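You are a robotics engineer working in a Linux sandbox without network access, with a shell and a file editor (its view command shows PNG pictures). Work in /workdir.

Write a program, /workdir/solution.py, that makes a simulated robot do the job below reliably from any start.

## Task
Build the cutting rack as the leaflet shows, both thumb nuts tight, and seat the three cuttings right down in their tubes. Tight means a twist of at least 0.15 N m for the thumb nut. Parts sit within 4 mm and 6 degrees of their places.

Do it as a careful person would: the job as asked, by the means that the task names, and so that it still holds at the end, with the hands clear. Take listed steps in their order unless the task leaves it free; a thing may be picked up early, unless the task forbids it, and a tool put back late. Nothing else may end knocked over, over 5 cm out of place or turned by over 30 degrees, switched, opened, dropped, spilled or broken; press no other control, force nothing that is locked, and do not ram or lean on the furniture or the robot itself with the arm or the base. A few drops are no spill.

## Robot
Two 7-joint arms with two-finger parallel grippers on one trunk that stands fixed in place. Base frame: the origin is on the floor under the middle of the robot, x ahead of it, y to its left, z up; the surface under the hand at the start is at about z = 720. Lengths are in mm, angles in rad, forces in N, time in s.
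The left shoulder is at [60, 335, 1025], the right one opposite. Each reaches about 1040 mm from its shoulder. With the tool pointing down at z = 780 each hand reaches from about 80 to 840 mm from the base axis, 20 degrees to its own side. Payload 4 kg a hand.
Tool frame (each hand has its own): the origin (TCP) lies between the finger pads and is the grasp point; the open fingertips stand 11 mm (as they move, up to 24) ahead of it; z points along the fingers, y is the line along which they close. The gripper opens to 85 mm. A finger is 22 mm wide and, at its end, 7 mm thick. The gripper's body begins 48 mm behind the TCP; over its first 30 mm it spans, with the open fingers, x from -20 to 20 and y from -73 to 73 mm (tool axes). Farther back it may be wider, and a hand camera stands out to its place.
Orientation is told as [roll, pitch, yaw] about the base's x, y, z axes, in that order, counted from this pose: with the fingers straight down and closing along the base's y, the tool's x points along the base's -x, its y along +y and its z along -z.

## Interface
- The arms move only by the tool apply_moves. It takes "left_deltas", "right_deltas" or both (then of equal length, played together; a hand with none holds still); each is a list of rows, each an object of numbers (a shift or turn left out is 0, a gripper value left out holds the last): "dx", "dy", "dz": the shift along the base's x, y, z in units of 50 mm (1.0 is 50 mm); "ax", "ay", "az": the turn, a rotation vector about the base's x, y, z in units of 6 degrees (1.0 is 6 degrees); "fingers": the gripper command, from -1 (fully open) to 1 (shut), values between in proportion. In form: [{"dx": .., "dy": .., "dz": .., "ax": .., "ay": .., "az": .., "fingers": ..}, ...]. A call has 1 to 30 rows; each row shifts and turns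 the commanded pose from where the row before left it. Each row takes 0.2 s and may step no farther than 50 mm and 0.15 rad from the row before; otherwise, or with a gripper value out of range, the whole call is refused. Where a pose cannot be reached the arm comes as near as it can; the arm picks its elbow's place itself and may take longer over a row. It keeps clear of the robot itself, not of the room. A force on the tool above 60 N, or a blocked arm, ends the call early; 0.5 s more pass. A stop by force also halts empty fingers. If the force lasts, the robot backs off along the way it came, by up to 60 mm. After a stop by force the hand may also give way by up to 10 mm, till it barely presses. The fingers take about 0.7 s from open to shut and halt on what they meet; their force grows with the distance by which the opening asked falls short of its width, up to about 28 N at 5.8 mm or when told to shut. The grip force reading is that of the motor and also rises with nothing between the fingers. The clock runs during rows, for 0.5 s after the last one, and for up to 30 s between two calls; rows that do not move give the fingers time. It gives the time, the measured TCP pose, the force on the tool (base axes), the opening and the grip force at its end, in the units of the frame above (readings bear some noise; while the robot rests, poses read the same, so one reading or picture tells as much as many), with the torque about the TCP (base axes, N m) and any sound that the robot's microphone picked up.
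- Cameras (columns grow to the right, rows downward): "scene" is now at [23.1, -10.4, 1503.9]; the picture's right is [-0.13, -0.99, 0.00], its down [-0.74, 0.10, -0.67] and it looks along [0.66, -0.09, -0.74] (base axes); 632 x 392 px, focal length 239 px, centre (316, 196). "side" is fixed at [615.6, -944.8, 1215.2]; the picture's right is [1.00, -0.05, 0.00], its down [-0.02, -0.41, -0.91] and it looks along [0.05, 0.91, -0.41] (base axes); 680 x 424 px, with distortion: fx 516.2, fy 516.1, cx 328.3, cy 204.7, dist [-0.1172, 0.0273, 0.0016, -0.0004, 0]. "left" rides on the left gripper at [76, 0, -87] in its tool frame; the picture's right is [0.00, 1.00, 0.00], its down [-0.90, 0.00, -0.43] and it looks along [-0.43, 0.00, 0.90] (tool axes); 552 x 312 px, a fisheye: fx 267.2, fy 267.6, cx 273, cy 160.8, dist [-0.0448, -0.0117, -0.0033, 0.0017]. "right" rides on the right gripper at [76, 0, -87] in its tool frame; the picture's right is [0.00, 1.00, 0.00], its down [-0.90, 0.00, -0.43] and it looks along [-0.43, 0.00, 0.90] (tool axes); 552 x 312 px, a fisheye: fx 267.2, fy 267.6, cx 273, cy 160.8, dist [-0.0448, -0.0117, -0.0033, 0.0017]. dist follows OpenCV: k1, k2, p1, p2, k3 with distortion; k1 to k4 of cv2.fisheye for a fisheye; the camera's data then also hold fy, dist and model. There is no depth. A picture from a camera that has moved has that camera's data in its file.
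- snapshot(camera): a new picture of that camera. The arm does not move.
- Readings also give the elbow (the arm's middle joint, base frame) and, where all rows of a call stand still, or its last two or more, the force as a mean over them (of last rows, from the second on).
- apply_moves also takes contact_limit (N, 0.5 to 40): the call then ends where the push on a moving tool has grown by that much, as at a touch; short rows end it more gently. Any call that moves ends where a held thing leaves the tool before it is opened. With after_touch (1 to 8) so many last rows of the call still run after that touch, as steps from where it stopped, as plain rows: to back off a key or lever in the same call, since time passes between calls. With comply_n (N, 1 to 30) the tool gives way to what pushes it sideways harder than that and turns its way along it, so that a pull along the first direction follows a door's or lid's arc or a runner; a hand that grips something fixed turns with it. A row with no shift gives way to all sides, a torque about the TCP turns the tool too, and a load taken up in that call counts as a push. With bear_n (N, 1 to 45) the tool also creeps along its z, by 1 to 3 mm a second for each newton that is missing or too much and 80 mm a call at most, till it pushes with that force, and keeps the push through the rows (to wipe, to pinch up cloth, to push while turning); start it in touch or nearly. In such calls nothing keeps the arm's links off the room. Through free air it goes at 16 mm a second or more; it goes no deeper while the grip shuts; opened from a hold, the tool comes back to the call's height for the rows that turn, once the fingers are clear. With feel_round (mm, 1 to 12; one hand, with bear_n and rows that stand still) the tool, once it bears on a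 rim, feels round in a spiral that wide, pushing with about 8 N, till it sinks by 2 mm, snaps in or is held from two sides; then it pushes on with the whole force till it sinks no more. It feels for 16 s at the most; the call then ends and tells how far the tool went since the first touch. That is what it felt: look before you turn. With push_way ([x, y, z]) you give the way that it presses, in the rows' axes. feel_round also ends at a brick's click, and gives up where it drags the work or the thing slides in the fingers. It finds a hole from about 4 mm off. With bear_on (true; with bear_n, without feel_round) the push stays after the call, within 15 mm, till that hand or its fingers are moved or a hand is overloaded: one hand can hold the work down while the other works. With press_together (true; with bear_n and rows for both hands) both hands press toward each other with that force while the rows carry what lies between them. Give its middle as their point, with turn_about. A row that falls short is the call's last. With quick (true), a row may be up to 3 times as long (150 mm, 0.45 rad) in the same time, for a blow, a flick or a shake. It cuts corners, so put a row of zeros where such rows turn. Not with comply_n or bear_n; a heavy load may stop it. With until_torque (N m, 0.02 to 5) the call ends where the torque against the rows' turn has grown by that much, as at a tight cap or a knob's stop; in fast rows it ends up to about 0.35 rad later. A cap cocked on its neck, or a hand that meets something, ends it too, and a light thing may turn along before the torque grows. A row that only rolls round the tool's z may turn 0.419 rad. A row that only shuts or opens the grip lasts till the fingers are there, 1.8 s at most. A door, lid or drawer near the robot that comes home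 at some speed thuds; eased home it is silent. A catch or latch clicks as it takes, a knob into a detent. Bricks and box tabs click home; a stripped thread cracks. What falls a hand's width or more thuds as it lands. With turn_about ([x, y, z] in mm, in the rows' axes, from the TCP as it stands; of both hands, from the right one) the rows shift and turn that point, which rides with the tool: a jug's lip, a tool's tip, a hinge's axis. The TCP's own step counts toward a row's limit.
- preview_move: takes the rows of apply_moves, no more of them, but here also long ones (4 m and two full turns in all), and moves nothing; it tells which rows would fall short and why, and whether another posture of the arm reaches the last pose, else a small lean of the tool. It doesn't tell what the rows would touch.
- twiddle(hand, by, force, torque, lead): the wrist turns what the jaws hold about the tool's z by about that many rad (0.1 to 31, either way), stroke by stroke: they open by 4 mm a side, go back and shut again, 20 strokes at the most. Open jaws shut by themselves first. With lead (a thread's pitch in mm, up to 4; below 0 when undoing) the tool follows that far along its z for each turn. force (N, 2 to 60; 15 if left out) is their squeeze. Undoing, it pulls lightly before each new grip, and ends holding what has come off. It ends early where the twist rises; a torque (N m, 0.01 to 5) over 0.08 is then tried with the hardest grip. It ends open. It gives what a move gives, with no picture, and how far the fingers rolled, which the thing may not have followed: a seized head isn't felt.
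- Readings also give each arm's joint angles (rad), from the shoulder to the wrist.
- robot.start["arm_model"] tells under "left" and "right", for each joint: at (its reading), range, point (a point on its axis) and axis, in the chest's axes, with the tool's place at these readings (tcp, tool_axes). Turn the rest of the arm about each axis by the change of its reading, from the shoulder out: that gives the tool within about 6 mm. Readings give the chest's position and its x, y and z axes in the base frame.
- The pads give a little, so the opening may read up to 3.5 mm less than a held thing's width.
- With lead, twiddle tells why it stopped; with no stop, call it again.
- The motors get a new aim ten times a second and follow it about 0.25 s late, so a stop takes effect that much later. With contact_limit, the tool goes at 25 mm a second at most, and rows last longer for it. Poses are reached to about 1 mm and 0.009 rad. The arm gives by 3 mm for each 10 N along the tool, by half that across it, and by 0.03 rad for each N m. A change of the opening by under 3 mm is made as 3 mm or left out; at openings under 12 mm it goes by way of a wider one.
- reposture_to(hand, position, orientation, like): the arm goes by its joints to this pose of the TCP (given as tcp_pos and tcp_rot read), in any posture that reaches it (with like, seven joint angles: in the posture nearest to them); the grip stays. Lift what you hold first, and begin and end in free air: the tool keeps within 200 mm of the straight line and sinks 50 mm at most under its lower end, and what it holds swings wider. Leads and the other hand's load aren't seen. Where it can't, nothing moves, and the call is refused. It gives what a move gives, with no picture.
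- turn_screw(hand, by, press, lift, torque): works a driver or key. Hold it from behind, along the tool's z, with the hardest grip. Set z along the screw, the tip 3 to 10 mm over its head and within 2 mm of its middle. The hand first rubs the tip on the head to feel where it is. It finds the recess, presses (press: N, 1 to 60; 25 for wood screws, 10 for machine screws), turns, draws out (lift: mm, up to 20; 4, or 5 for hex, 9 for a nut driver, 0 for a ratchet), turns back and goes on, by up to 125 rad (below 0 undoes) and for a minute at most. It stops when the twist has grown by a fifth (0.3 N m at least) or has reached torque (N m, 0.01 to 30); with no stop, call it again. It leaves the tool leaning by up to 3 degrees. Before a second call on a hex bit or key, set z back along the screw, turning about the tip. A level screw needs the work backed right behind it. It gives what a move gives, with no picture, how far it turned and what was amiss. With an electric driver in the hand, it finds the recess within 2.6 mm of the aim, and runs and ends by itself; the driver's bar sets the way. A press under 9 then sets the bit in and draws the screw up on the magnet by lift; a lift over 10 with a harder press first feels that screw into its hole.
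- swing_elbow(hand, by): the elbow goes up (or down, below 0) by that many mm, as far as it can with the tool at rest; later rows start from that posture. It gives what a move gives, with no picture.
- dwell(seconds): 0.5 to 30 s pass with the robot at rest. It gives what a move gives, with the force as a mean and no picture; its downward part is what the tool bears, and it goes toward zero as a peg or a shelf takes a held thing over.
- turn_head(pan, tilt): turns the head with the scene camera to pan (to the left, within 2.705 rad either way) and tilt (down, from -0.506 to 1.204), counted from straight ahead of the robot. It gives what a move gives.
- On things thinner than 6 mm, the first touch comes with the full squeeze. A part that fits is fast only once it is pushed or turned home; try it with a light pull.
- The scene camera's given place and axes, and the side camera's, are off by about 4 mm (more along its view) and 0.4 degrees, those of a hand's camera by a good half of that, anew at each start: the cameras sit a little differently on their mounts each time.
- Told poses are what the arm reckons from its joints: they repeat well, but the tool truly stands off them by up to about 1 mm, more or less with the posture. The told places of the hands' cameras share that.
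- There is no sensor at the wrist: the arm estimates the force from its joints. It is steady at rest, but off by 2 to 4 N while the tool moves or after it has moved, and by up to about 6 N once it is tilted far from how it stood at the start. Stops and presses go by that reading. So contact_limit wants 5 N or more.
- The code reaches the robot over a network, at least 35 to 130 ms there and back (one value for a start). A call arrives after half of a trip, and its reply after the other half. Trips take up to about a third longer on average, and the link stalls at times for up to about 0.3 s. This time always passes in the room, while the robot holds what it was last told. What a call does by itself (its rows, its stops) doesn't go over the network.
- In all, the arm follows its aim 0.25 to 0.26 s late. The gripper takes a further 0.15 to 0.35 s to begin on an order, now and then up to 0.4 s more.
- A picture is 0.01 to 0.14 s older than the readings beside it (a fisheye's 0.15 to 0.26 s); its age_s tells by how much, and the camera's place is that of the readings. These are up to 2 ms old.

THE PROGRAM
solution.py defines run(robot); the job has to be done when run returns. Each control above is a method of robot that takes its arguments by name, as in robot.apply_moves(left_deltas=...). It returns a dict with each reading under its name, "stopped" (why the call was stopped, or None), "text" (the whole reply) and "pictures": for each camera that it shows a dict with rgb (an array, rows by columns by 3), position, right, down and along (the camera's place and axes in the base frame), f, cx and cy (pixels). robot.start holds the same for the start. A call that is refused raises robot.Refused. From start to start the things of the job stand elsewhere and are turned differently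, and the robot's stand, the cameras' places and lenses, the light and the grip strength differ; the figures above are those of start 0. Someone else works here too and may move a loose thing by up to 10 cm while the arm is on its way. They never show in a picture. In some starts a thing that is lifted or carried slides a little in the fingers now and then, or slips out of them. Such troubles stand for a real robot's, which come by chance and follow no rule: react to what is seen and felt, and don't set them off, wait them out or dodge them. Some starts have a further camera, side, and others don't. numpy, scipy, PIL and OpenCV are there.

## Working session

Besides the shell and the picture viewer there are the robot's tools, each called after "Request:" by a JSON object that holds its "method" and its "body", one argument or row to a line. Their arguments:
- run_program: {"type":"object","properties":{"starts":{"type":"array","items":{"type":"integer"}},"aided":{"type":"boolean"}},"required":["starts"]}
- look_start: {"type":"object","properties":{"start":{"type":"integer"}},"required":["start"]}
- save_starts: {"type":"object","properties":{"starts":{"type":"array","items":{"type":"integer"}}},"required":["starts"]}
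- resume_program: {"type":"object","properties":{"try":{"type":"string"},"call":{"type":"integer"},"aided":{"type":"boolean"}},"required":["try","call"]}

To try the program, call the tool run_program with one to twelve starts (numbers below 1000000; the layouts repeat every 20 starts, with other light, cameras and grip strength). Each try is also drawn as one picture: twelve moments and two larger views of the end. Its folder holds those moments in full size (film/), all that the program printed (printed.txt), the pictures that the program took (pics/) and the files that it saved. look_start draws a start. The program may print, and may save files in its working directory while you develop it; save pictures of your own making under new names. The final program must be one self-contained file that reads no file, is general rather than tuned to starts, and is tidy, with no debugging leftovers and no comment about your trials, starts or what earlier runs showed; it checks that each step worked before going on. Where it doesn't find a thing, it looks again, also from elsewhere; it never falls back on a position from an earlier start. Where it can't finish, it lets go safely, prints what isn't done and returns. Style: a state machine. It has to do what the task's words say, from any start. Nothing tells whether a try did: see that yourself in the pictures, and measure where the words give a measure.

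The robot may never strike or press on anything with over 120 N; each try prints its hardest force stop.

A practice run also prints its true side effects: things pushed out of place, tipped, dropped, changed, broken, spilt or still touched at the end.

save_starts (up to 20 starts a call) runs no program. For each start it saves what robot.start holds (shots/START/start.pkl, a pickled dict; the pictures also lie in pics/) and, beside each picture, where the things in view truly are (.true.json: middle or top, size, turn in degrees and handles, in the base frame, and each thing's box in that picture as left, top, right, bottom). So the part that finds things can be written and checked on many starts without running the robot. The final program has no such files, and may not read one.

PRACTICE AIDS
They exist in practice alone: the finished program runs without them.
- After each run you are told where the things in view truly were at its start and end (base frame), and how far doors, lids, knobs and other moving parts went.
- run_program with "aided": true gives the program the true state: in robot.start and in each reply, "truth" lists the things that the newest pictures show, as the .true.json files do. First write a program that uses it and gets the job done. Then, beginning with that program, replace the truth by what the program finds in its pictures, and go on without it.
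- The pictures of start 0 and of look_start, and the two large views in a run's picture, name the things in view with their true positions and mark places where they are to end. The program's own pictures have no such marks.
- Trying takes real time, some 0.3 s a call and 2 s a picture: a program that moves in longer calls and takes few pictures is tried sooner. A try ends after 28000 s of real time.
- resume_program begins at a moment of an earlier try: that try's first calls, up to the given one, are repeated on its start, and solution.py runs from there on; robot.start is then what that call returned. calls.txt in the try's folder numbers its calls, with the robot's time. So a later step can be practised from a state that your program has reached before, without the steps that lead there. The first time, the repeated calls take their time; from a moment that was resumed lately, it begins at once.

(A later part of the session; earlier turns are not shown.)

```bash
cd /workdir && cat src/g_job.py; cat src/z_dev.py; cat hook_drop.py
```

```text
# ------------------------------------------------------------------- the job

# Viewpoints: the TCP's place from the base or from a part, and the tool's forward lean.
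SURVEYS = ([(-130, y, 210, 0.6) for y in (-250, 0, 250)],
           [(-40, y, 190, 0.5) for y in (-330, -110, 110, 300)],
           [(-190, y, 150, 0.7) for y in (-330, -110, 110, 300)])
CLOSE_VIEWPOINTS = [(-30, -90, 65, 0.6), (-100, 0, 50, 1.1), (-30, 90, 65, 0.6)]
LEAFLET_VIEWPOINTS = [(130, -40, 170, 1.35), (170, -90, 160, 1.3), (60, 0, 170, 1.5), (150, 90, 170, 1.35)]
INSPECTION_VIEWPOINTS = [(-105, -45, 140, 1.3), (-90, 45, 160, 1.15)]

# How far a guessed pose may be off, usually and at worst: three shifts and three turns.
NEARBY = np.array([[3, 3, 1.5, 0.04, 0.04, 0.05], [9, 9, 4.5, 0.12, 0.12, 0.15]])
SEATED = np.array([[1.5, 1.5, 2, 0.03, 0.03, 0.03], [4.5, 4.5, 6, 0.09, 0.09, 0.09]])
IN_HAND = np.array([[2.5, 0.5, 2, 0.02, 0.09, 0.015], [5.5, 0.7, 5.5, 0.025, 0.35, 0.025]])
IN_MORTISE = np.array([0.5, 0.5, 0.1, 0.005, 0.003, 0.01])
FIXED = np.array([2, 2, 1.2, 0.003, 0.003, 0.005])

TRIES_PER_STEP = 12


def misfit(kind, pose, goal):
    """How far a part is from a goal pose: sideways, upward and in angle."""
    offset = apply(pose, kind.model.centre) - apply(goal, kind.model.centre)
    twist = 0 if kind.round else nearest_angle(2 * heading(inverse(goal) @ pose), 0) / 2
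    return norm(offset[:2]), offset[2], np.hypot(norm(swing(pose[:3, 2], goal[:3, 2])), twist)


def sits_at(kind, pose, goal):
    return pose is not None and (np.abs(misfit(kind, pose, goal)) < kind.tolerance).all()


def deep_in(kind, pose, goal):
    """Whether a part is so far into its seat that drawing it out could lift the rack."""
    sideways, upward, _ = misfit(kind, pose, goal)
    return sideways < 10 and upward < kind.entry - 22


def tool_for(kind, held, tool, goal):
    """The tool pose nearest to the given one that brings the held part to a goal."""
    pose = tool @ held
    pose = turn(swing(pose[:3, 2], goal[:3, 2])) @ pose
    if not kind.round:
        pose = pose @ turn(-nearest_angle(2 * heading(inverse(goal) @ pose), 0) / 2 * Z)
    return placed(pose, goal[:3, 3]) @ inverse(held)


def twist_met(stopped):
    """The torque that the reason for a twiddle's stop speaks for."""
    slip = re.search(r"slip, at about ([\d.]+) N m", stopped or "")
    return float(slip[1]) if slip else NUT_TORQUE * ("twist" in (stopped or ""))


class Job:
    """The state machine. Each state is a method that returns the next state."""

    def __init__(self, robot):
        self.hands = [Hand(robot, "right"), Hand(robot, "left")]
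        self.hand = None  # the hand at work; the other one is parked
        self.scene = Scene()
        self.steps = []
        self.seated = {}  # step: its part
        self.tight = set()
        self.turned = Counter()  # step: how far its nut has been spun
        self.setbacks = Counter()
        self.searches = 0  # for the part that is lost
        self.step = self.part = self.plan = None
        self.held = None  # the carried part's pose in the tool frame
        self.goal = None  # where the carried part is to go

    def run(self):
        state = self.get_ready
        while state:
            try:
                state = state()
            except Setback as setback:
                state = self.recover(state, setback)
        self.report()

    # ---- moving

    def use(self, hand):
        if self.hand not in (None, hand):
            self.park()
        self.hand = hand

    def route_to(self, goal):
        if self.held is None:
            return route(self.hand, goal, np.zeros((0, 3)), self.scene.obstacles())
        return route(self.hand, goal, self.part.kind.model.cloud(self.held), self.scene.obstacles(self.part))

    def park(self):
        if not self.hand.is_parked():
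            self.hand.move(self.route_to(self.hand.parking), exact=False)
            self.hand.park()

    def can_reach(self, hand, *goals):
        """Whether the hand gets through some poses, if need be after a fresh start from its parking pose."""
        if hand.reaches(*goals):
            return True
        if hand is not self.hand or hand.is_parked():
            return False
        self.park()
        return hand.reaches(*goals)

    def travel(self, goal, exact=True):
        self.can_reach(self.hand, goal)
        self.hand.move(self.route_to(goal), exact=exact)

    def back_off(self):
        self.hand.move([self.hand.within_reach(self.hand.pose @ shift(z=-STANDOFF))], 15)

    def let_go(self, width):
        hand = self.hand
        if self.held is not None:
            self.part.pose, self.held = hand.pose @ self.held, None
        hand.set_fingers(roomy_opening(hand.pose, width, self.scene.obstacles(self.part)))
        self.back_off()

    def reach_in(self, tool):
        """Brings the open fingers from the standoff to a tool pose, stopping at any touch."""
        self.hand.move([self.hand.within_reach(tool @ shift(z=10 - STANDOFF))])
        for _ in range(2):
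            self.hand.creep(tool)
            if norm((self.hand.pose - tool)[:3, 3]) < 2.5:
                return
        self.back_off()
        raise Setback("something is in the way of the fingers")

    # ---- seeing

    def look_from(self, viewpoint, anchor=None):
        """A view from beside an anchor, or the base, with the hand on that side."""
        if anchor is None:
            base = self.scene.base if self.scene.base is not None else shift(*WORK_AREA.mean(0) + [-30, 0, 30])
            position = anchor = apply(base, viewpoint[:3])
        else:
            position = anchor + viewpoint[:3]
        self.use(self.hands[int(anchor[1] > 60)])
        self.hand.set_fingers(FULL_OPENING)
        tool = tool_pose(position, -viewpoint[3] * Y, np.pi)
        lift, = least_lifts(self.hand, [tool], hand_cloud(FULL_OPENING), self.scene.obstacles())
        self.travel(shift(z=lift) @ tool, exact=False)
        return self.hand.look()

    def look_over(self, viewpoints):
        return [self.look_from(point) for point in viewpoints[::-1 if self.hand is self.hands[1] else 1]]

    def sight_part(self, part, guesses, views, spreads, **options):
        """Locates a part near one of some guessed poses, or farther off if it fits clearly better there; else None."""
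        kind, blockers, fits = part.kind, self.scene.obstacles(part), []
        for guess in guesses:
            for spread, bonus in ((np.minimum(spreads[0], kind.leeway), 0.08), (spreads[1], 0)):
                pose, support = locate(kind.model, guess, views, spread, blockers, kind.gains, **options)
                fits.append((support + bonus, pose if support > kind.least_support else None))
        pose = max(fits, key=lambda fit: fit[0])[1]
        if pose is not None and kind is TUBE and part.strayed:
            for_it, against = (mouth_evidence(way, views[0], blockers) for way in (pose, pose @ END_FOR_END))
            if against > for_it + 0.05:
                return pose @ END_FOR_END
        return pose

    def sight_held(self, view):
        tool = self.hand.pose
        return self.sight_part(self.part, [tool @ self.held], [view], IN_HAND, axes=tool, pivot=apply(tool, 15 * Z))

    def sight_base(self, views, blockers=()):
        """The base's pose as the views show it, going by all the wooden parts of the rack; else None."""
        wood = [step for step in self.seated if step.kind in (UPRIGHT, RAIL)]
        rack = Model.joined([(BASE.model, np.eye(4))] + [(step.kind.model, shift(*step.seat)) for step in wood])
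        blockers = [*blockers, *((step.kind.model, part.pose) for step, part in self.seated.items() if step not in wood)]
        pose, support = locate(rack, self.scene.base, views, FIXED, blockers, pivot=self.scene.base[:3, 3])
        return pose if support > BASE.least_support else None

    def stud_offset(self, base, view, blockers):
        """How far the studs that the step's part goes over stand off their places, on average."""
        offsets = []
        for step, part in self.seated.items():
            if step.kind is UPRIGHT and abs(step.seat[1] - self.step.seat[1]) < 100:
                seat = self.seat_of(step, base)
                others = [item for item in self.scene.obstacles(part) if item[1] is not self.part.pose]
                pose, _ = locate(UPRIGHT.model, seat, [view], IN_MORTISE, others + blockers, pivot=seat[:3, 3])
                offsets.append(apply(pose, 77 * Z) - apply(seat, 77 * Z))
        return np.mean(offsets, 0) * [1, 1, 0]

    def seat(self):
        return self.seat_of(self.step, self.scene.base)

    def seat_of(self, step, base):
        """Where a step's part goes; a nut that is not yet tight stands higher."""
        return base @ shift(*step.seat) @ shift(z=NUT_TRAVEL * (step.kind is NUT and step not in self.tight))

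    # ---- states

    def get_ready(self):
        for hand in self.hands:
            hand.look()
            hand.park()
        return self.survey

    def survey(self):
        """Looks for the base and the parts, from other places while something is missing."""
        for viewpoints in SURVEYS:
            views = self.look_over(viewpoints)
            if self.scene.base is None:
                self.scene.find_base(views)
            if self.scene.base is not None:
                self.scene.find_supplied(views)
            if not self.scene.missing():
                break
        if self.scene.base is None:
            raise Setback("the rack's base is not in sight")
        return self.read_leaflet

    def read_leaflet(self):
        for viewpoint in LEAFLET_VIEWPOINTS:
            colours = colours_on_leaflet(self.look_from(viewpoint))
            if colours:
                self.steps = assembly_steps(colours)
                return self.choose
        raise Setback("the leaflet can't be read")

    def choose(self):
        """Takes up the first open step, with a lost part for it or else the nearest one."""
        self.step = next(iter(self.open_steps()), None)
        self.part = self.seated.get(self.step)
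        if self.step is None:
            return self.inspect
        if self.part:
            return self.fasten
        spare = [part for part in self.scene.parts if part.kind is self.step.kind and part not in self.seated.values()]
        self.part = min(spare, key=lambda part: 0 if part.pose is None else norm((part.pose - self.seat())[:3, 3]))
        return self.seek if self.part.pose is None else self.plan_move

    def seek(self):
        """Looks over the table for a lost part, from other places after each failure."""
        part = self.part
        views = self.look_over(SURVEYS[self.searches % len(SURVEYS)])
        self.searches += 1
        guesses = [pose for pose in (self.seat(), part.home) if pose is not None]
        finds = self.scene.find_fallen(part.kind, views, part.last_seen, np.inf, guesses)
        if max(map(part.promise, finds), default=0) < LEAST_PROMISE:
            raise Setback("the part is not in sight")
        part.pose = max(finds, key=part.promise)[1]
        return self.study

    def study(self):
        """Makes out from close by how a part lies."""
        part, lead = self.part, self.part.pose
        centre = apply(lead, part.kind.model.centre)
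        views = [self.look_from(point, centre) for point in CLOSE_VIEWPOINTS]
        part.pose = None
        finds = self.scene.find_fallen(part.kind, views, centre, part.kind.model.radius / 2 + 20, [lead])
        if not finds or finds[0][0] < LEAST_SCORE:
            part.false_leads.append(centre)
            raise Setback("a closer look does not show the part")
        part.pose, part.false_leads = finds[0][1], []
        return self.verify if sits_at(part.kind, part.pose, self.seat()) else self.plan_move

    def plan_move(self):
        """Plans to take the part to its seat or, failing that, to lay it down in a handier pose."""
        part, kind, obstacles = self.part, self.part.kind, self.scene.obstacles(self.part)
        for _ in range(8):
            self.plan = plan = (
                plan_transfer(self.hands, kind, kind.holds, part.pose, self.seat(), obstacles)
                or plan_laying(self.hands, kind, part.pose, self.scene.free_spots(part), self.seat(), obstacles))
            if not plan:
                break
            if self.can_reach(plan.hand, plan.pick, plan.place):
                return self.approach
            plan.hand.ruled_out.append(plan.place if plan.hand.reaches(plan.pick) else plan.pick)
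        return self.nudge

    def nudge(self):
        """Drags a part that can't be taken hold of toward the open."""
        part, pose = self.part, self.part.pose
        plan = plan_nudge(self.hands, part.kind, pose, self.scene.free_spots(part)[0], self.scene.obstacles(part))
        if plan:
            hand, tool, way = plan
            self.use(hand)
            hand.set_fingers(0)
            self.travel(shift(z=30) @ tool)
            hand.creep(shift(z=-6) @ tool)
            hand.wipe(way)
            hand.move([shift(z=40) @ hand.pose], 15)
        part.lose(pose)
        raise Setback("there is no room to take hold of the part")

    def approach(self):
        """Stops short of the part and looks whether it is still where it was seen."""
        part, plan = self.part, self.plan
        self.use(plan.hand)
        self.hand.set_fingers(roomy_opening(plan.pick, plan.grasp.width, self.scene.obstacles(part)))
        self.travel(plan.pick @ shift(z=-STANDOFF))
        part.pose = self.sight_part(part, [plan.start], [self.hand.look()], NEARBY)
        if part.pose is None:
            part.lose(plan.start)
            raise Setback("the part is not where it was seen")
        sideways, upward, angle = misfit(part.kind, part.pose, plan.start)
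        if np.hypot(sideways, upward) > 5 or angle > 0.12:
            raise Setback("the part lies a little differently")
        return self.pick

    def pick(self):
        hand, part, plan = self.hand, self.part, self.plan
        grip = apply(inverse(plan.start) @ plan.pick, 15 * Z)
        before, after = apply(plan.start, grip), apply(part.pose, grip)
        self.reach_in(shift(*after - before) @ turn(rotation_between(plan.start, part.pose) * Z, before) @ plan.pick)
        hand.set_fingers(0)
        if not hand.holding or abs(hand.opening - plan.grasp.width) > 4:
            width = hand.opening
            part.lose(plan.start)
            self.let_go(plan.grasp.width)
            raise Setback(f"the fingers shut at {width} mm")
        self.held, self.goal, self.searches = inverse(plan.pick) @ plan.start, plan.goal, 0
        if not sits_at(part.kind, plan.goal, self.seat()):
            return self.lay_down
        return self.insert if deep_in(part.kind, part.pose, plan.goal) else self.align

    def align(self):
        """Sees the held part and the rack in one picture and brings the part over its seat."""
        hand, kind = self.hand, self.part.kind
< truncated lines 324-338 >
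...k
            if norm(rotation_between(before, tool)) < 0.04:
                break
        hand.move([shift(z=kind.entry + height) @ tool for height in (22, 12)], 20)
        return self.insert

    def insert(self):
        """Lowers the part by touch and lets go only once it is down, or too far in to be drawn out."""
        hand, kind = self.hand, self.part.kind
        tool = tool_for(kind, self.held, hand.pose, self.goal)
        over = shift(z=min(kind.entry + 3, (hand.pose - tool)[2, 3])) @ tool
        hand.creep(over, shift(z=-3) @ tool, force=kind.push)
        if (hand.pose - tool)[2, 3] > kind.snag:
            hand.feel_down()
        pose = self.sight_held(hand.look())
        if pose is not None:
            self.held = inverse(hand.pose) @ pose
        pose = hand.pose @ self.held
        if not sits_at(kind, pose, self.goal) and not deep_in(kind, pose, self.goal):
            hand.move([shift(z=kind.entry + 12 - (hand.pose - tool)[2, 3]) @ hand.pose], 10)
            raise Setback("the part does not go in")
        self.let_go(hand.opening)
        return self.verify

    def verify(self):
        part, view = self.part, self.hand.look()
        base = self.sight_base([view], [(part.kind.model, part.pose)])
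        seat = self.seat() if base is None else self.seat_of(self.step, base)
        part.pose = self.sight_part(part, [seat, part.pose], [view], SEATED)
        if not sits_at(part.kind, part.pose, seat):
            if part.pose is None or not deep_in(part.kind, part.pose, seat):
                part.lose(seat)
            raise Setback("the part does not sit in its place")
        self.seated[self.step] = part
        for hand in self.hands:
            hand.ruled_out.clear()
        return self.choose

    def fasten(self):
        """Spins the nut down the length of its thread, until it has stood up to the torque twice running."""
        nut = self.part
        height = apply(self.scene.base, self.step.seat)[2] + 10

        def over_nut(hand, lean, yaw):
            centre = [*apply(nut.pose, 10 * Z)[:2], height]
            return tool_pose(centre, lean * np.cross(unit((centre - hand.shoulder) * [1, 1, 0]), Z), yaw) @ shift(z=-18.5)

        hand, lean = next(((hand, lean) for lean in np.arange(0, 0.2, 0.005) for hand in self.hands
                           if np.isfinite(hand.strain(over_nut(hand, lean, np.pi)))), (None, None))
        if hand is None:
            raise Setback("the nut is out of reach")
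        self.use(hand)
        hand.set_fingers(40)
        self.travel(over_nut(hand, lean, np.pi) @ shift(z=-STANDOFF))
        seen = self.sight_part(nut, [nut.pose], [hand.look()], SEATED)
        if not sits_at(NUT, seen, nut.pose):
            del self.seated[self.step]
            nut.lose(nut.pose)
            raise Setback("the nut is not on its stud")
        self.reach_in(over_nut(hand, lean, np.pi))
        resisted = 0
        for _ in range(9):
            reply = hand.call("twiddle", hand=hand.name, by=8, force=15, torque=NUT_TORQUE, lead=THREAD_PITCH)
            self.turned[self.step] += reply["fingers rolled"]
            resisted = resisted + 1 if twist_met(reply["stopped"]) > LEAST_NUT_TORQUE else 0
            if resisted == 2 or reply["stopped"] and not resisted:
                break
            hand.move([over_nut(hand, lean, np.pi)], 5)
        hand.set_fingers(45)
        self.back_off()
        if resisted < 2:
            raise Setback("the nut does not get tight")
        if self.turned[self.step] < 0.6 * 2 * np.pi * NUT_TRAVEL / THREAD_PITCH:
            raise Setback("the nut jams before it is down")
        self.tight.add(self.step)
        nut.pose = shift(z=-NUT_TRAVEL) @ nut.pose
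        return self.choose

    def lay_down(self):
        """Sets the held part down by touch, outside the rack."""
        self.travel(shift(z=self.part.kind.stand + 25) @ self.plan.place)
        self.hand.creep(shift(z=-8) @ self.plan.place)
        self.let_go(self.hand.opening)
        return self.choose

    def put_back(self):
        """Finds a place for a part that can't be fitted as it is held: its holder, or a free spot."""
        hand, part, obstacles = self.hand, self.part, self.scene.obstacles(self.part)
        self.setbacks[self.step] += 1
        spots, grasp = self.scene.free_spots(part), Grasp(inverse(self.held), hand.opening, 0)
        for goal in [part.home] * (part.home is not None) + list(layings(part.kind, spots, obstacles)):
            tools, strains = stances(hand, part.kind, goal, [grasp], obstacles)
            _, tool = best_stance(tools[0], strains[0], grasp.width, obstacles)
            if tool is not None:
                break
        else:
            tool = placed(self.plan.pick, spots[0])
            tool = shift(z=spots[0][2] - apply(tool @ self.held, part.kind.skin)[:, 2].min()) @ tool
        self.plan = self.plan._replace(place=tool)
        return self.lay_down

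    def inspect(self):
        """Looks at the finished rack from the front; a cutting that has risen or tipped is seated anew."""
        views = [self.look_from(point) for point in INSPECTION_VIEWPOINTS]
        base = self.sight_base(views)
        for step, part in list(self.seated.items()):
            seat = self.seat_of(step, self.scene.base if base is None else base)
            pose = self.sight_part(part, [seat], views, SEATED)
            if step.kind in CUTTINGS.values() and not sits_at(step.kind, pose, seat):
                self.step = step
                part.lose(seat)
                del self.seated[step]
                raise Setback("the part no longer sits in its place")
        return self.retire

    def retire(self):
        if self.held is not None and self.hand.holding:
            self.put_back()()
        if self.hand:
            self.park()
        return None

    # ---- when a check fails

    def recover(self, state, setback):
        print(f"{self.step.name if self.step else 'preparing'}: {setback}")
        self.setbacks[self.step] += 1
        if self.held is not None and not self.hand.holding:
            self.part.lose(self.hand.pose @ self.held)
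            self.held = None
        if self.step not in self.seated:
            self.tight.discard(self.step)
        if state == self.retire:
            return None
        if self.setbacks[self.step] >= TRIES_PER_STEP:
            return self.retire
        if self.held is not None:
            return self.align if self.setbacks[self.step] % 4 and state != self.lay_down else self.put_back
        return self.choose if self.steps else self.survey

    def open_steps(self):
        return [step for step in self.steps if step not in (self.tight if step.kind is NUT else self.seated)]

    def report(self):
        if not self.steps:
            print("Not done: the whole job.")
        elif self.open_steps():
            print("Not done:", ", ".join(step.name for step in self.open_steps()) + ".")
        else:
            print("The rack is built, both nuts are tight and the cuttings are seated.")


def run(robot):
    Job(robot).run()


# ---- practice harness (not part of the final program)
import pickle, time, traceback, builtins
np.set_printoptions(precision=1, suppress=True, linewidth=200)
_LOG = open("log.txt", "w")
_S = dict(t=0.0, truth=None, views=[], tag="", job=None)
def _log(*a): builtins.print(f"{_S['t']:6.1f}", *a, file=_LOG, flush=True)
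def print(*a): builtins.print(*a); _log("PRINT", *a)
def _fmt(T): return "None" if T is None else f"{T[:3,3]} rot {np.degrees(Rotation.from_matrix(T[:3,:3]).as_rotvec())}"
_NAMES = {"base": "rack base", "upright": "upright", "rail": "rail", "thumb nut": "nut", "tube": "rooting", "green cutting": "ivy", "pink cutting": "nerve", "yellow cutting": "peper"}
def _true(kind, pose):
    if not _S["truth"] or pose is None: return ""
    c = apply(pose, kind.model.centre)
    ts = [t for t in _S["truth"] if _NAMES[kind.name] in t["name"]]
    if not ts: return "TRUE none"
    t = min(ts, key=lambda t: norm(np.array(t["centre"]) - c))
    return f"TRUE {t['centre']} err {c - t['centre']} yaw {t['yaw']} tilt {t['tilt']}"
_call = Hand.call
def _call2(self, control, **kw):
    t = time.time(); r = _call(self, control, **kw); _S["t"] = r["time"]
    if r.get("truth"): _S["truth"] = r["truth"]
    rows = kw.get(self.name + "_deltas")
    extra = {k: v for k, v in kw.items() if not k.endswith("_deltas") and k not in ("like", "hand")}
    notes = [l[:110] for l in r["text"].split("\n") if "out of reach" in l or "went since" in l or "rolled" in l or "sound" in l or "heard" in l]
    _log("   ", self.name[0], control[:7], len(rows or []), extra or "", "->", self.pose[:3, 3], f"f{np.round(self.pose[:3,2]*100).astype(int)} y{yaw_of(self.pose):.2f} j{np.round(self.joints[[0,2,4,5,6]],1)} w{self.opening} F", r[self.name + "_contact_force"], (r["stopped"] or "")[:140], *notes)
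    return r
Hand.call = _call2
_follow = Hand.follow
def _follow2(self, poses, stride, **o):
    s = _follow(self, poses, stride, **o)
    if not o and (norm((self.pose - poses[-1])[:3, 3]) > 3 or norm(rotation_between(self.pose, poses[-1])) > 0.03): _log("      MISS", (self.pose - poses[-1])[:3, 3], np.degrees(rotation_between(poses[-1], self.pose)))
    return s
Hand.follow = _follow2
_reaches = Hand.reaches
def _reaches2(self, *goals):
    got = {}
    class Spy:
        def preview_move(s, **kw):
            got.update(robot.preview_move(**kw)); return got
    robot, self.robot = self.robot, Spy()
    try: ok = _reaches(self, *goals)
    finally: self.robot = robot
    if not ok: _log("      NOREACH", self.name[0], *[g[:3, 3] for g in goals], got["text"][:200].replace("\n", "|"))
    return ok
Hand.reaches = _reaches2
_look = Hand.look
def _look2(self):
    got = {}
    class Spy:
        def snapshot(s, **kw):
            got.update(robot.snapshot(**kw)); return got
    robot, self.robot = self.robot, Spy()
    try: v = _look(self)
    finally: self.robot = robot
    if got.get("truth"): _S["truth"] = got["truth"]
    j = _S["job"]; p = dict(got["pictures"][self.name]); p["rgb"] = cv2.imencode(".png", np.asarray(p["rgb"]))[1]
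    v.index = len(_S["views"])
    _S["views"].append(dict(tag=_S["tag"], step=j.step and j.step.name, hand=self.name, pic=p, cam=v.pose, tool=self.pose, opening=self.opening, truth=_S["truth"], t=_S["t"], held=j.held, base=j.scene.base,
        parts=[(q.kind.name, q.pose) for q in j.scene.parts], holders=[T for m, T in j.scene.fixtures], fits=[]))
    _log("    look", v.index, f"mount {self.mount_support:.2f}" if v.index < 6 else "")
    return v
Hand.look = _look2
_locate = locate
_Q = dict(on=False)
def locate(model, guess, views, spread, *a, **kw):
    pose, support = _locate(model, guess, views, spread, *a, **kw)
    if _Q["on"]:
        kind = next((k for k in SUPPLY if k.model is model), None)
        d = inverse(guess) @ pose
        _log("      fit", kind.name if kind else "rack", f"{support:.2f}", pose[:3, 3], "moved", (pose - guess)[:3, 3], np.degrees(rotation_between(guess, pose)), f"tilt {np.degrees(tilt_of(pose)):.1f}", _true(kind, pose) if kind else "")
        for v in views: _S["views"][v.index]["fits"].append((kind.name if kind else "rack", guess, pose, support, np.array(spread)))
    return pose, support
def _loud(name):
    f = getattr(Job, name)
    def g(self, *a, **kw):
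        _Q["on"] = True
        try: return f(self, *a, **kw)
        finally: _Q["on"] = False
    setattr(Job, name, g)
for _n in ("sight_part", "sight_base", "stud_offset"): _loud(_n)
_search = search
def search(kind, views, rests, *a, **kw):
    t = time.time(); f = _search(kind, views, rests, *a, **kw)
    _log("      search", kind.name, len(rests), f"{time.time()-t:.1f}s", "; ".join(f"{s:.2f} {np.round(apply(p, kind.model.centre)).astype(int)} t{np.degrees(tilt_of(p)):.0f}" for s, p in f[:4]), _true(kind, f[0][1]) if f else "")
    return f
def _state(name):
    f = getattr(Job, name)
    def g(self):
        _S["tag"] = name; _log(name.upper(), self.step.name if self.step else "")
        r = f(self)
        if name == "plan_move" and self.plan: _log("      plan", self.plan.hand.name, f"{self.plan.cost:.2f}", self.plan.pick[:3, 3], np.round(self.plan.pick[:3, 2] * 100), self.plan.place[:3, 3], np.round(self.plan.place[:3, 2] * 100), "w", self.plan.grasp.width, "goal", self.plan.goal[:3, 3], "ruled out", [len(h.ruled_out) for h in self.hands])
        if name == "read_leaflet": _log("      ", [s.name for s in self.steps[-3:]])
        return r
    setattr(Job, name, g)
for _n in "get_ready survey seek study nudge read_leaflet plan_move approach pick align insert verify fasten lay_down put_back inspect retire".split(): _state(_n)
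def run(robot):
    job = _S["job"] = Job(robot); t = time.time()
    try:
        if "dev_hook" in globals(): dev_hook(job, robot)
        job.run()
    except Exception:
        print(traceback.format_exc())
    finally:
        pickle.dump(_S["views"], open("views.pkl", "wb")); _log("real", round(time.time() - t), "cpu", round(time.process_time()))


def dev_hook(job, robot, WHICH=None):
    rng = np.random.default_rng(int(abs(robot.start['left_tcp_pos'][0] * 10) + abs(robot.start['right_tcp_pos'][1] * 1000)))
    dropped = set()
    travel, recover = Job.travel, Job.recover
    def travel2(self, goal):
        if self.held is not None and self.step not in dropped and _S['tag'] == 'align':
            dropped.add(self.step)
            if rng.random() < {"upright": 0.4, "rail": 0.4, "thumb nut": 0.7, "tube": 0.7}.get(self.part.kind.name, 0.7):
                path = route(self.hand, goal, self.part.kind.model.cloud(self.held), self.scene.obstacles(self.part))
                rows = rows_through([self.hand.pose, *path], 40)
                rows = rows[:min(len(rows), rng.integers(6, 15))]
                width = self.hand.opening
                self.hand.call("apply_moves", **{self.hand.name + "_deltas": rows})
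                self.hand.set_fingers(min(85, width + 9))
                self.hand.call("dwell", seconds=1)
                self.hand.set_fingers(0)
                raise Setback("dropped by the harness")
        return travel(self, goal)
    def fasten(self):
        self.tight.add(self.step)
        return self.choose
    def recover2(self, state, setback):
        nxt = recover(self, state, setback)
        if self.setbacks[self.step] >= 8 and self.step and self.step.kind not in (UPRIGHT, RAIL) and self.held is None and state != self.retire:
            print("HARNESS SKIPS", self.step.name)
            self.seated.pop(self.step, None)
            self.steps = [s for s in self.steps if s is not self.step and not (self.step.kind is TUBE and s.kind in CUTTINGS.values() and s.seat[1] == self.step.seat[1])]
            if self.part in self.scene.parts: self.scene.parts.remove(self.part)
            return self.choose
        return nxt
    Job.travel, Job.fasten, Job.recover = travel2, fasten, recover2
```

```bash
cd /workdir && sed -n '/def align/,/def insert/p' src/g_job.py; cat /tmp/hs.py; echo ------; cat /tmp/sv.py; echo -----; cat /tmp/tm.py; echo ----; cat dw.py; cat lg.sh st.sh; cat nutset.py
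```

```text
    def align(self):
        """Sees the held part and the rack in one picture and brings the part over its seat."""
        hand, kind = self.hand, self.part.kind
        tool = tool_for(kind, self.held, self.plan.place, self.goal)
        aside = kind.aside + 10 * (self.setbacks[self.step] % 3)
        for _ in range(3):
            self.travel(shift(-aside, 0, kind.entry + 22) @ tool)
            view = hand.look()
            pose = self.sight_held(view)
            base = None if pose is None else self.sight_base([view], [(kind.model, pose)])
            if base is None:
                raise Setback("the part and the rack can't both be made out")
            self.held, self.goal = inverse(hand.pose) @ pose, self.seat_of(self.step, base)
            if kind in (RAIL, NUT):
                self.goal = shift(*self.stud_offset(base, view, [(kind.model, pose)])) @ self.goal
            before, tool = tool, tool_for(kind, self.held, tool, self.goal)
            if np.isinf(hand.strain(tool)) or room_at(tool, hand.opening, PLAYS[-1], self.scene.obstacles(self.part)) < -1:
                return self.put_back
            if norm(rotation_between(before, tool)) < 0.04:
                break
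        hand.move([shift(z=kind.entry + height) @ tool for height in (22, 12)], 20)
        return self.insert

    def insert(self):
import sys,time; sys.path.insert(0,'/workdir')
from nutset import *
runs=sys.argv[1:] or ALL[1::2]+['025_start4']+[f'030_start{k}' for k in (22,25,26,27,31,32)]
for run in runs:
    vs=[W(run,i) for i in (2,3,4)]; s=Scene(); s.find_base(vs); s.classify(vs)
    tr=dict(truth=[t for v in vs for t in v.e['truth']]); out=[]
    for kind in (TUBE,CUTTINGS['yellow'],CUTTINGS['pink'],UPRIGHT,RAIL):
        J=Model.joined([(kind.model,np.eye(4)),(Model(kind.holder.shape[2]),shift(z=-kind.stand))])
        finds=search(kind,vs,[shift(z=kind.stand)],s.board_points(),s.obstacles()); good,bad=[],[]
        for sc,p in finds[:6]:
            facing=s.base if kind.round else turn(heading(p)*Z)
            hp,sup=locate(J,placed(facing,p[:3,3]),vs,(4,4,1,.005,.005,.03),s.obstacles())
            t=tru(tr,kind.name,p); err=norm(p[:2,3]-t['centre'][:2]); e2=norm(hp[:2,3]-t['centre'][:2])
            (good if err<10 else bad).append(f"{sc*100:.0f}/{sup*100:.0f}"+(f"({err:.0f},{e2:.0f})" if err<10 else ''))
        out.append(f"{kind.name[:3]} {' '.join(good)} X {' '.join(bad[:2])}")
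    print(run[9:],' | '.join(out),flush=True)
------
import sys,time; sys.path.insert(0,'/workdir')
from nutset import *
import dv
_s=dv.G['search']; last={}
def spy(kind,*a,**k):
    f=_s(kind,*a,**k); last.setdefault(kind.name,[]).append('/'.join(f'{x[0]:.2f}'[1:] for x in f[:2])); return f
dv.G['search']=spy
for run in sys.argv[1:] or ALL:
    last.clear(); vs=[W(run,i) for i in (2,3,4)]; s=Scene(); s.find_base(vs); s.find_supplied(vs)
    tr=dict(truth=[t for v in vs for t in v.e['truth']])
    err=max(norm(apply(p.pose,p.kind.model.centre)[:2]-tru(tr,p.kind.name,p.pose)['centre'][:2]) for p in s.parts if p.pose is not None)
    print(run[4:],'missing',[p.kind.name for p in s.missing()],f'{err:.1f}',' '.join(f"{k[:3]} {' '.join(v)}" for k,v in last.items() if k[:3] in('tub','yel','thu')),flush=True)
-----
import sys; sys.path.insert(0,'/workdir')
from nutset import *
class Glass(Model):
    def edges_seen_from(self, eye):
        floor = np.flatnonzero((self.points[:, 2] > 1.6) & (self.points[:, 2] < 2.1) & (self.faces_a[:,2]>.99))
        sight = eye - self.points[floor]
        through = self.points[floor] + sight * (90 / max(eye[2] - 2, 90))
        return np.r_[super().edges_seen_from(eye), floor[norm(through[:, :2]) < 9.5]]
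body=lathe((10.5, 0), (12, 1.5), (12, 92))
M={'now':TUBE.model,**{f'r{r}':Glass([body],[circle(10.2,z=92),circle(r,z=2)]) for r in (9.4,10.3,11.2)}}
cases=[]
for run in ['030_start22','030_start23','030_start25','030_start26','030_start27','030_start29','030_start31','030_start32','024_start0','025_start4']:
    for i,e in enumerate(R(run)):
        if e['tag']=='align' and 'tube' in e['step']: cases.append((run,i,W(run,i)))
res={k:[] for k in M}
for run,i,v in cases:
    e=v.e; g=e['fits'][0][1]; t=tru(e,'tube',g); out=[]
    for k,m in M.items():
        sp=np.minimum(IN_HAND[0],TUBE.leeway) if k=='now' else IN_HAND[0]
        p,s=locate(m,g,[v],sp,[],TUBE.gains,axes=v.tool,pivot=apply(v.tool,15*Z))
        err=apply(p,46*Z)-t['centre']; res[k].append((*err,np.degrees(tilt_of(p))-t['tilt'],s)); out.append(f"{k} {s:.2f} {err[0]:4.1f} {err[1]:4.1f} t{np.degrees(tilt_of(p)):.1f}")
    if t['tilt']>=2: print(run[4:],i,'true tilt',t['tilt'],' | '.join(out))
for k,r in res.items(): r=np.array(r); print(k,len(r),'mean',r.mean(0),'sd',r.std(0))
----
"""offline helpers for harness runs"""
from dv import *
KINDS={k.name:k for k in SUPPLY}
_r={}
def R(run):
    if run not in _r:
        if len(_r)>3: _r.clear()
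        _r[run]=pickle.load(open(f'/workdir/runs/{run}/views.pkl','rb'))
    return _r[run]
def W(run,i):
    e=R(run)[i]; p=dict(e['pic']); p['rgb']=cv2.imdecode(p['rgb'],1)
    v=View(p,e['cam'],[(finger_shade(round(e['opening'])),e['tool'])]); v.e=e; v.tool=e['tool']; return v
def sheet(run,ids,name,cols=3,s=.75,gamma=.75):
    ims=[]
    for i in ids:
        v=W(run,i); im=(255*(v.rgb/255.)**gamma).astype(np.uint8)
        ims.append(label(cv2.resize(im,None,fx=s,fy=s,interpolation=cv2.INTER_AREA),f"{i} {v.e['tag']} {v.e['step']}"))
    save(f'/workdir/v/{name}.png',grid(ims,cols))
#!/bin/bash
# lg.sh run t0 t1 : compact log
awk -v a=$2 -v b=$3 '$1+0>=a && $1+0<=b' runs/$1/log.txt | grep -v " look " | sed -E "s/apply_m//; s/\{'contact_limit': ([0-9.]+)\}/L\1/; s/\{'bear_n.*\} ->/FEEL ->/; s/twiddle.*->/twiddle/; s/stopped in row ([0-9]+) \([a-z]+ hand\)/STOP\1/; s/ +/ /g; s/\[ /[/g; s/the (right|left) tool went since the first touch/WENT/" | cut -c1-${W:-165}
#!/bin/bash
# st.sh run [t0 t1] : states, prints, searches, plans
awk -v a=${2:-0} -v b=${3:-99999} '$1+0>=a && $1+0<=b' runs/$1/log.txt | grep -E "PRINT|NOREACH|search|plan |MISS|NUDGE|LAY_DOWN|PUT_BACK|SEEK|STUDY|VERIFY" | sed -E "s/ +/ /g; s/\[ /[/g; s/\. / /g; s/\.\]/]/g" | cut -c1-${W:-230}
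from dw import *
ALL=['024_start0','024_start1']+[f'025_start{k}' for k in range(2,12)]
KEY={"upright": "upright", "rail": "rail", "thumb nut": "nut", "tube": "rooting", "green cutting": "ivy", "pink cutting": "nerve", "yellow cutting": "peper"}
def tru(e,n,g):
    c=apply(g,KINDS[n].model.centre); ts=[t for t in e['truth'] if KEY[n] in t['name']]
    return min(ts,key=lambda t:norm(np.array(t['centre'])-c)) if ts else None
def first_aligns(name,runs=ALL):
    for run in runs:
        r=R(run)
        for i,e in enumerate(r):
            if e['tag']=='align' and r[i-1]['tag']=='approach' and e['fits'] and name in e['fits'][0][0]: yield run,i
def scene_of(e,drop=None):
    "Scene as the log entry knew it"
    s=Scene(); s.base=e['base']; s.fixtures=[(BASE.holder,e['holders'][0]),(BASE.model,e['holders'][1])]
    for T in e['holders'][2:]:
        y,x=T[1,3],T[0,3]
        k=RAIL if x>800 else UPRIGHT if y>60 else TUBE if x>660 else CUTTINGS['green']
        s.fixtures.append((k.holder,T))
    s.parts=[Part(KINDS[n]) for n,T in e['parts']]
    for p,(n,T) in zip(s.parts,e['parts']): p.pose=T
    return s
def cmp(e,kind,pose):
    t=tru(e,kind.name,pose); c=apply(pose,kind.model.centre)
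    return f"c{np.round(c).astype(int)} t{np.degrees(tilt_of(pose)):3.0f}" + (f" | err {np.round(c-t['centre'],1)} true t{t['tilt']}" if t else " | no truth")
```

```bash
cd /workdir && cat solution.py | tail -80; ls runs | tail -20; cat /tmp/c1.py
```

```text
import numpy as np
def run(robot):
    def state():
        t = robot.snapshot(camera="right")["truth"]
        n = [q["yaw"] for q in t if "nut" in q["name"] and q["centre"][2] > 800]
        u = [q["yaw"] for q in t if "upright" in q["name"] and q["centre"][1] < -100]
        return f"{n[0]-u[0]:.0f}" if n and u else "?"
    yaw0 = robot.start["right_tcp_rot"][2]
    def yaw(r): return np.degrees((r["right_tcp_rot"][2] - yaw0 + np.pi) % (2 * np.pi) - np.pi)
    def stroke(deg, count):
        r = robot.apply_moves(right_deltas=[{"fingers": 1}]); g = r["right_grip_force"]
        r = robot.apply_moves(right_deltas=[{"az": deg / 6 / count}] * count); t1 = r["right_torque"][2]; y = yaw(r); w = r["right_gripper_width"]
        o = robot.apply_moves(right_deltas=[{"fingers": 0.15}]); t2 = o["right_torque"][2]
        s = state()
        n = int(abs(y) / 8) + 1
        robot.apply_moves(right_deltas=[{"az": -y / 6 / n}] * n)
        return f"{y:.0f}: {t1 - t2:.2f} w{w} n{s}"
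    print("start", state())
    print("slow", *[stroke(-d, 24) for d in range(12, 60, 4)], sep=" | ")
    print("mid", *[stroke(-d, 8) for d in range(12, 60, 4)], sep=" | ")
    print("undo", *[stroke(d, 8) for d in (20, 30, 40)], sep=" | ")
026_start8
027_start0
027_start1
027_start4
027_start8
028_start0
028_start1
029_start1
030_start22
030_start23
030_start25
030_start26
030_start27
030_start29
030_start31
030_start32
031_start26
032_start23
033_start23
034_start26
import sys; sys.path.insert(0,'/tmp')
from tp2 import *
e=R('030_start22')[39]; s=scene_of(e)
for p in s.parts[-3:]: print(p.kind.name,p.pose[:3,3],np.degrees(tilt_of(p.pose)))
for m,T in s.fixtures[-3:]: print(T[:3,3])
part=s.parts[-3]; kind=part.kind; obs=s.obstacles(part); seat=s.base@shift(0,46,87)
print('base',s.base[:3,3], [ (p.kind.name[:4],p.pose[:3,3]) for p in s.parts[5:8]])
for h in hands:
  for nm,pose in (('pick',part.pose),('place',seat)):
    tools,strain=stances(h,kind,pose,kind.holds,obs)
    ok=np.argwhere(np.isfinite(strain))
    rooms=[room_at(tools[i,j],25,9,obs) for i,j in ok]
    print(h.name,nm,len(ok),np.round(sorted(rooms)[::-1][:8],1))
```

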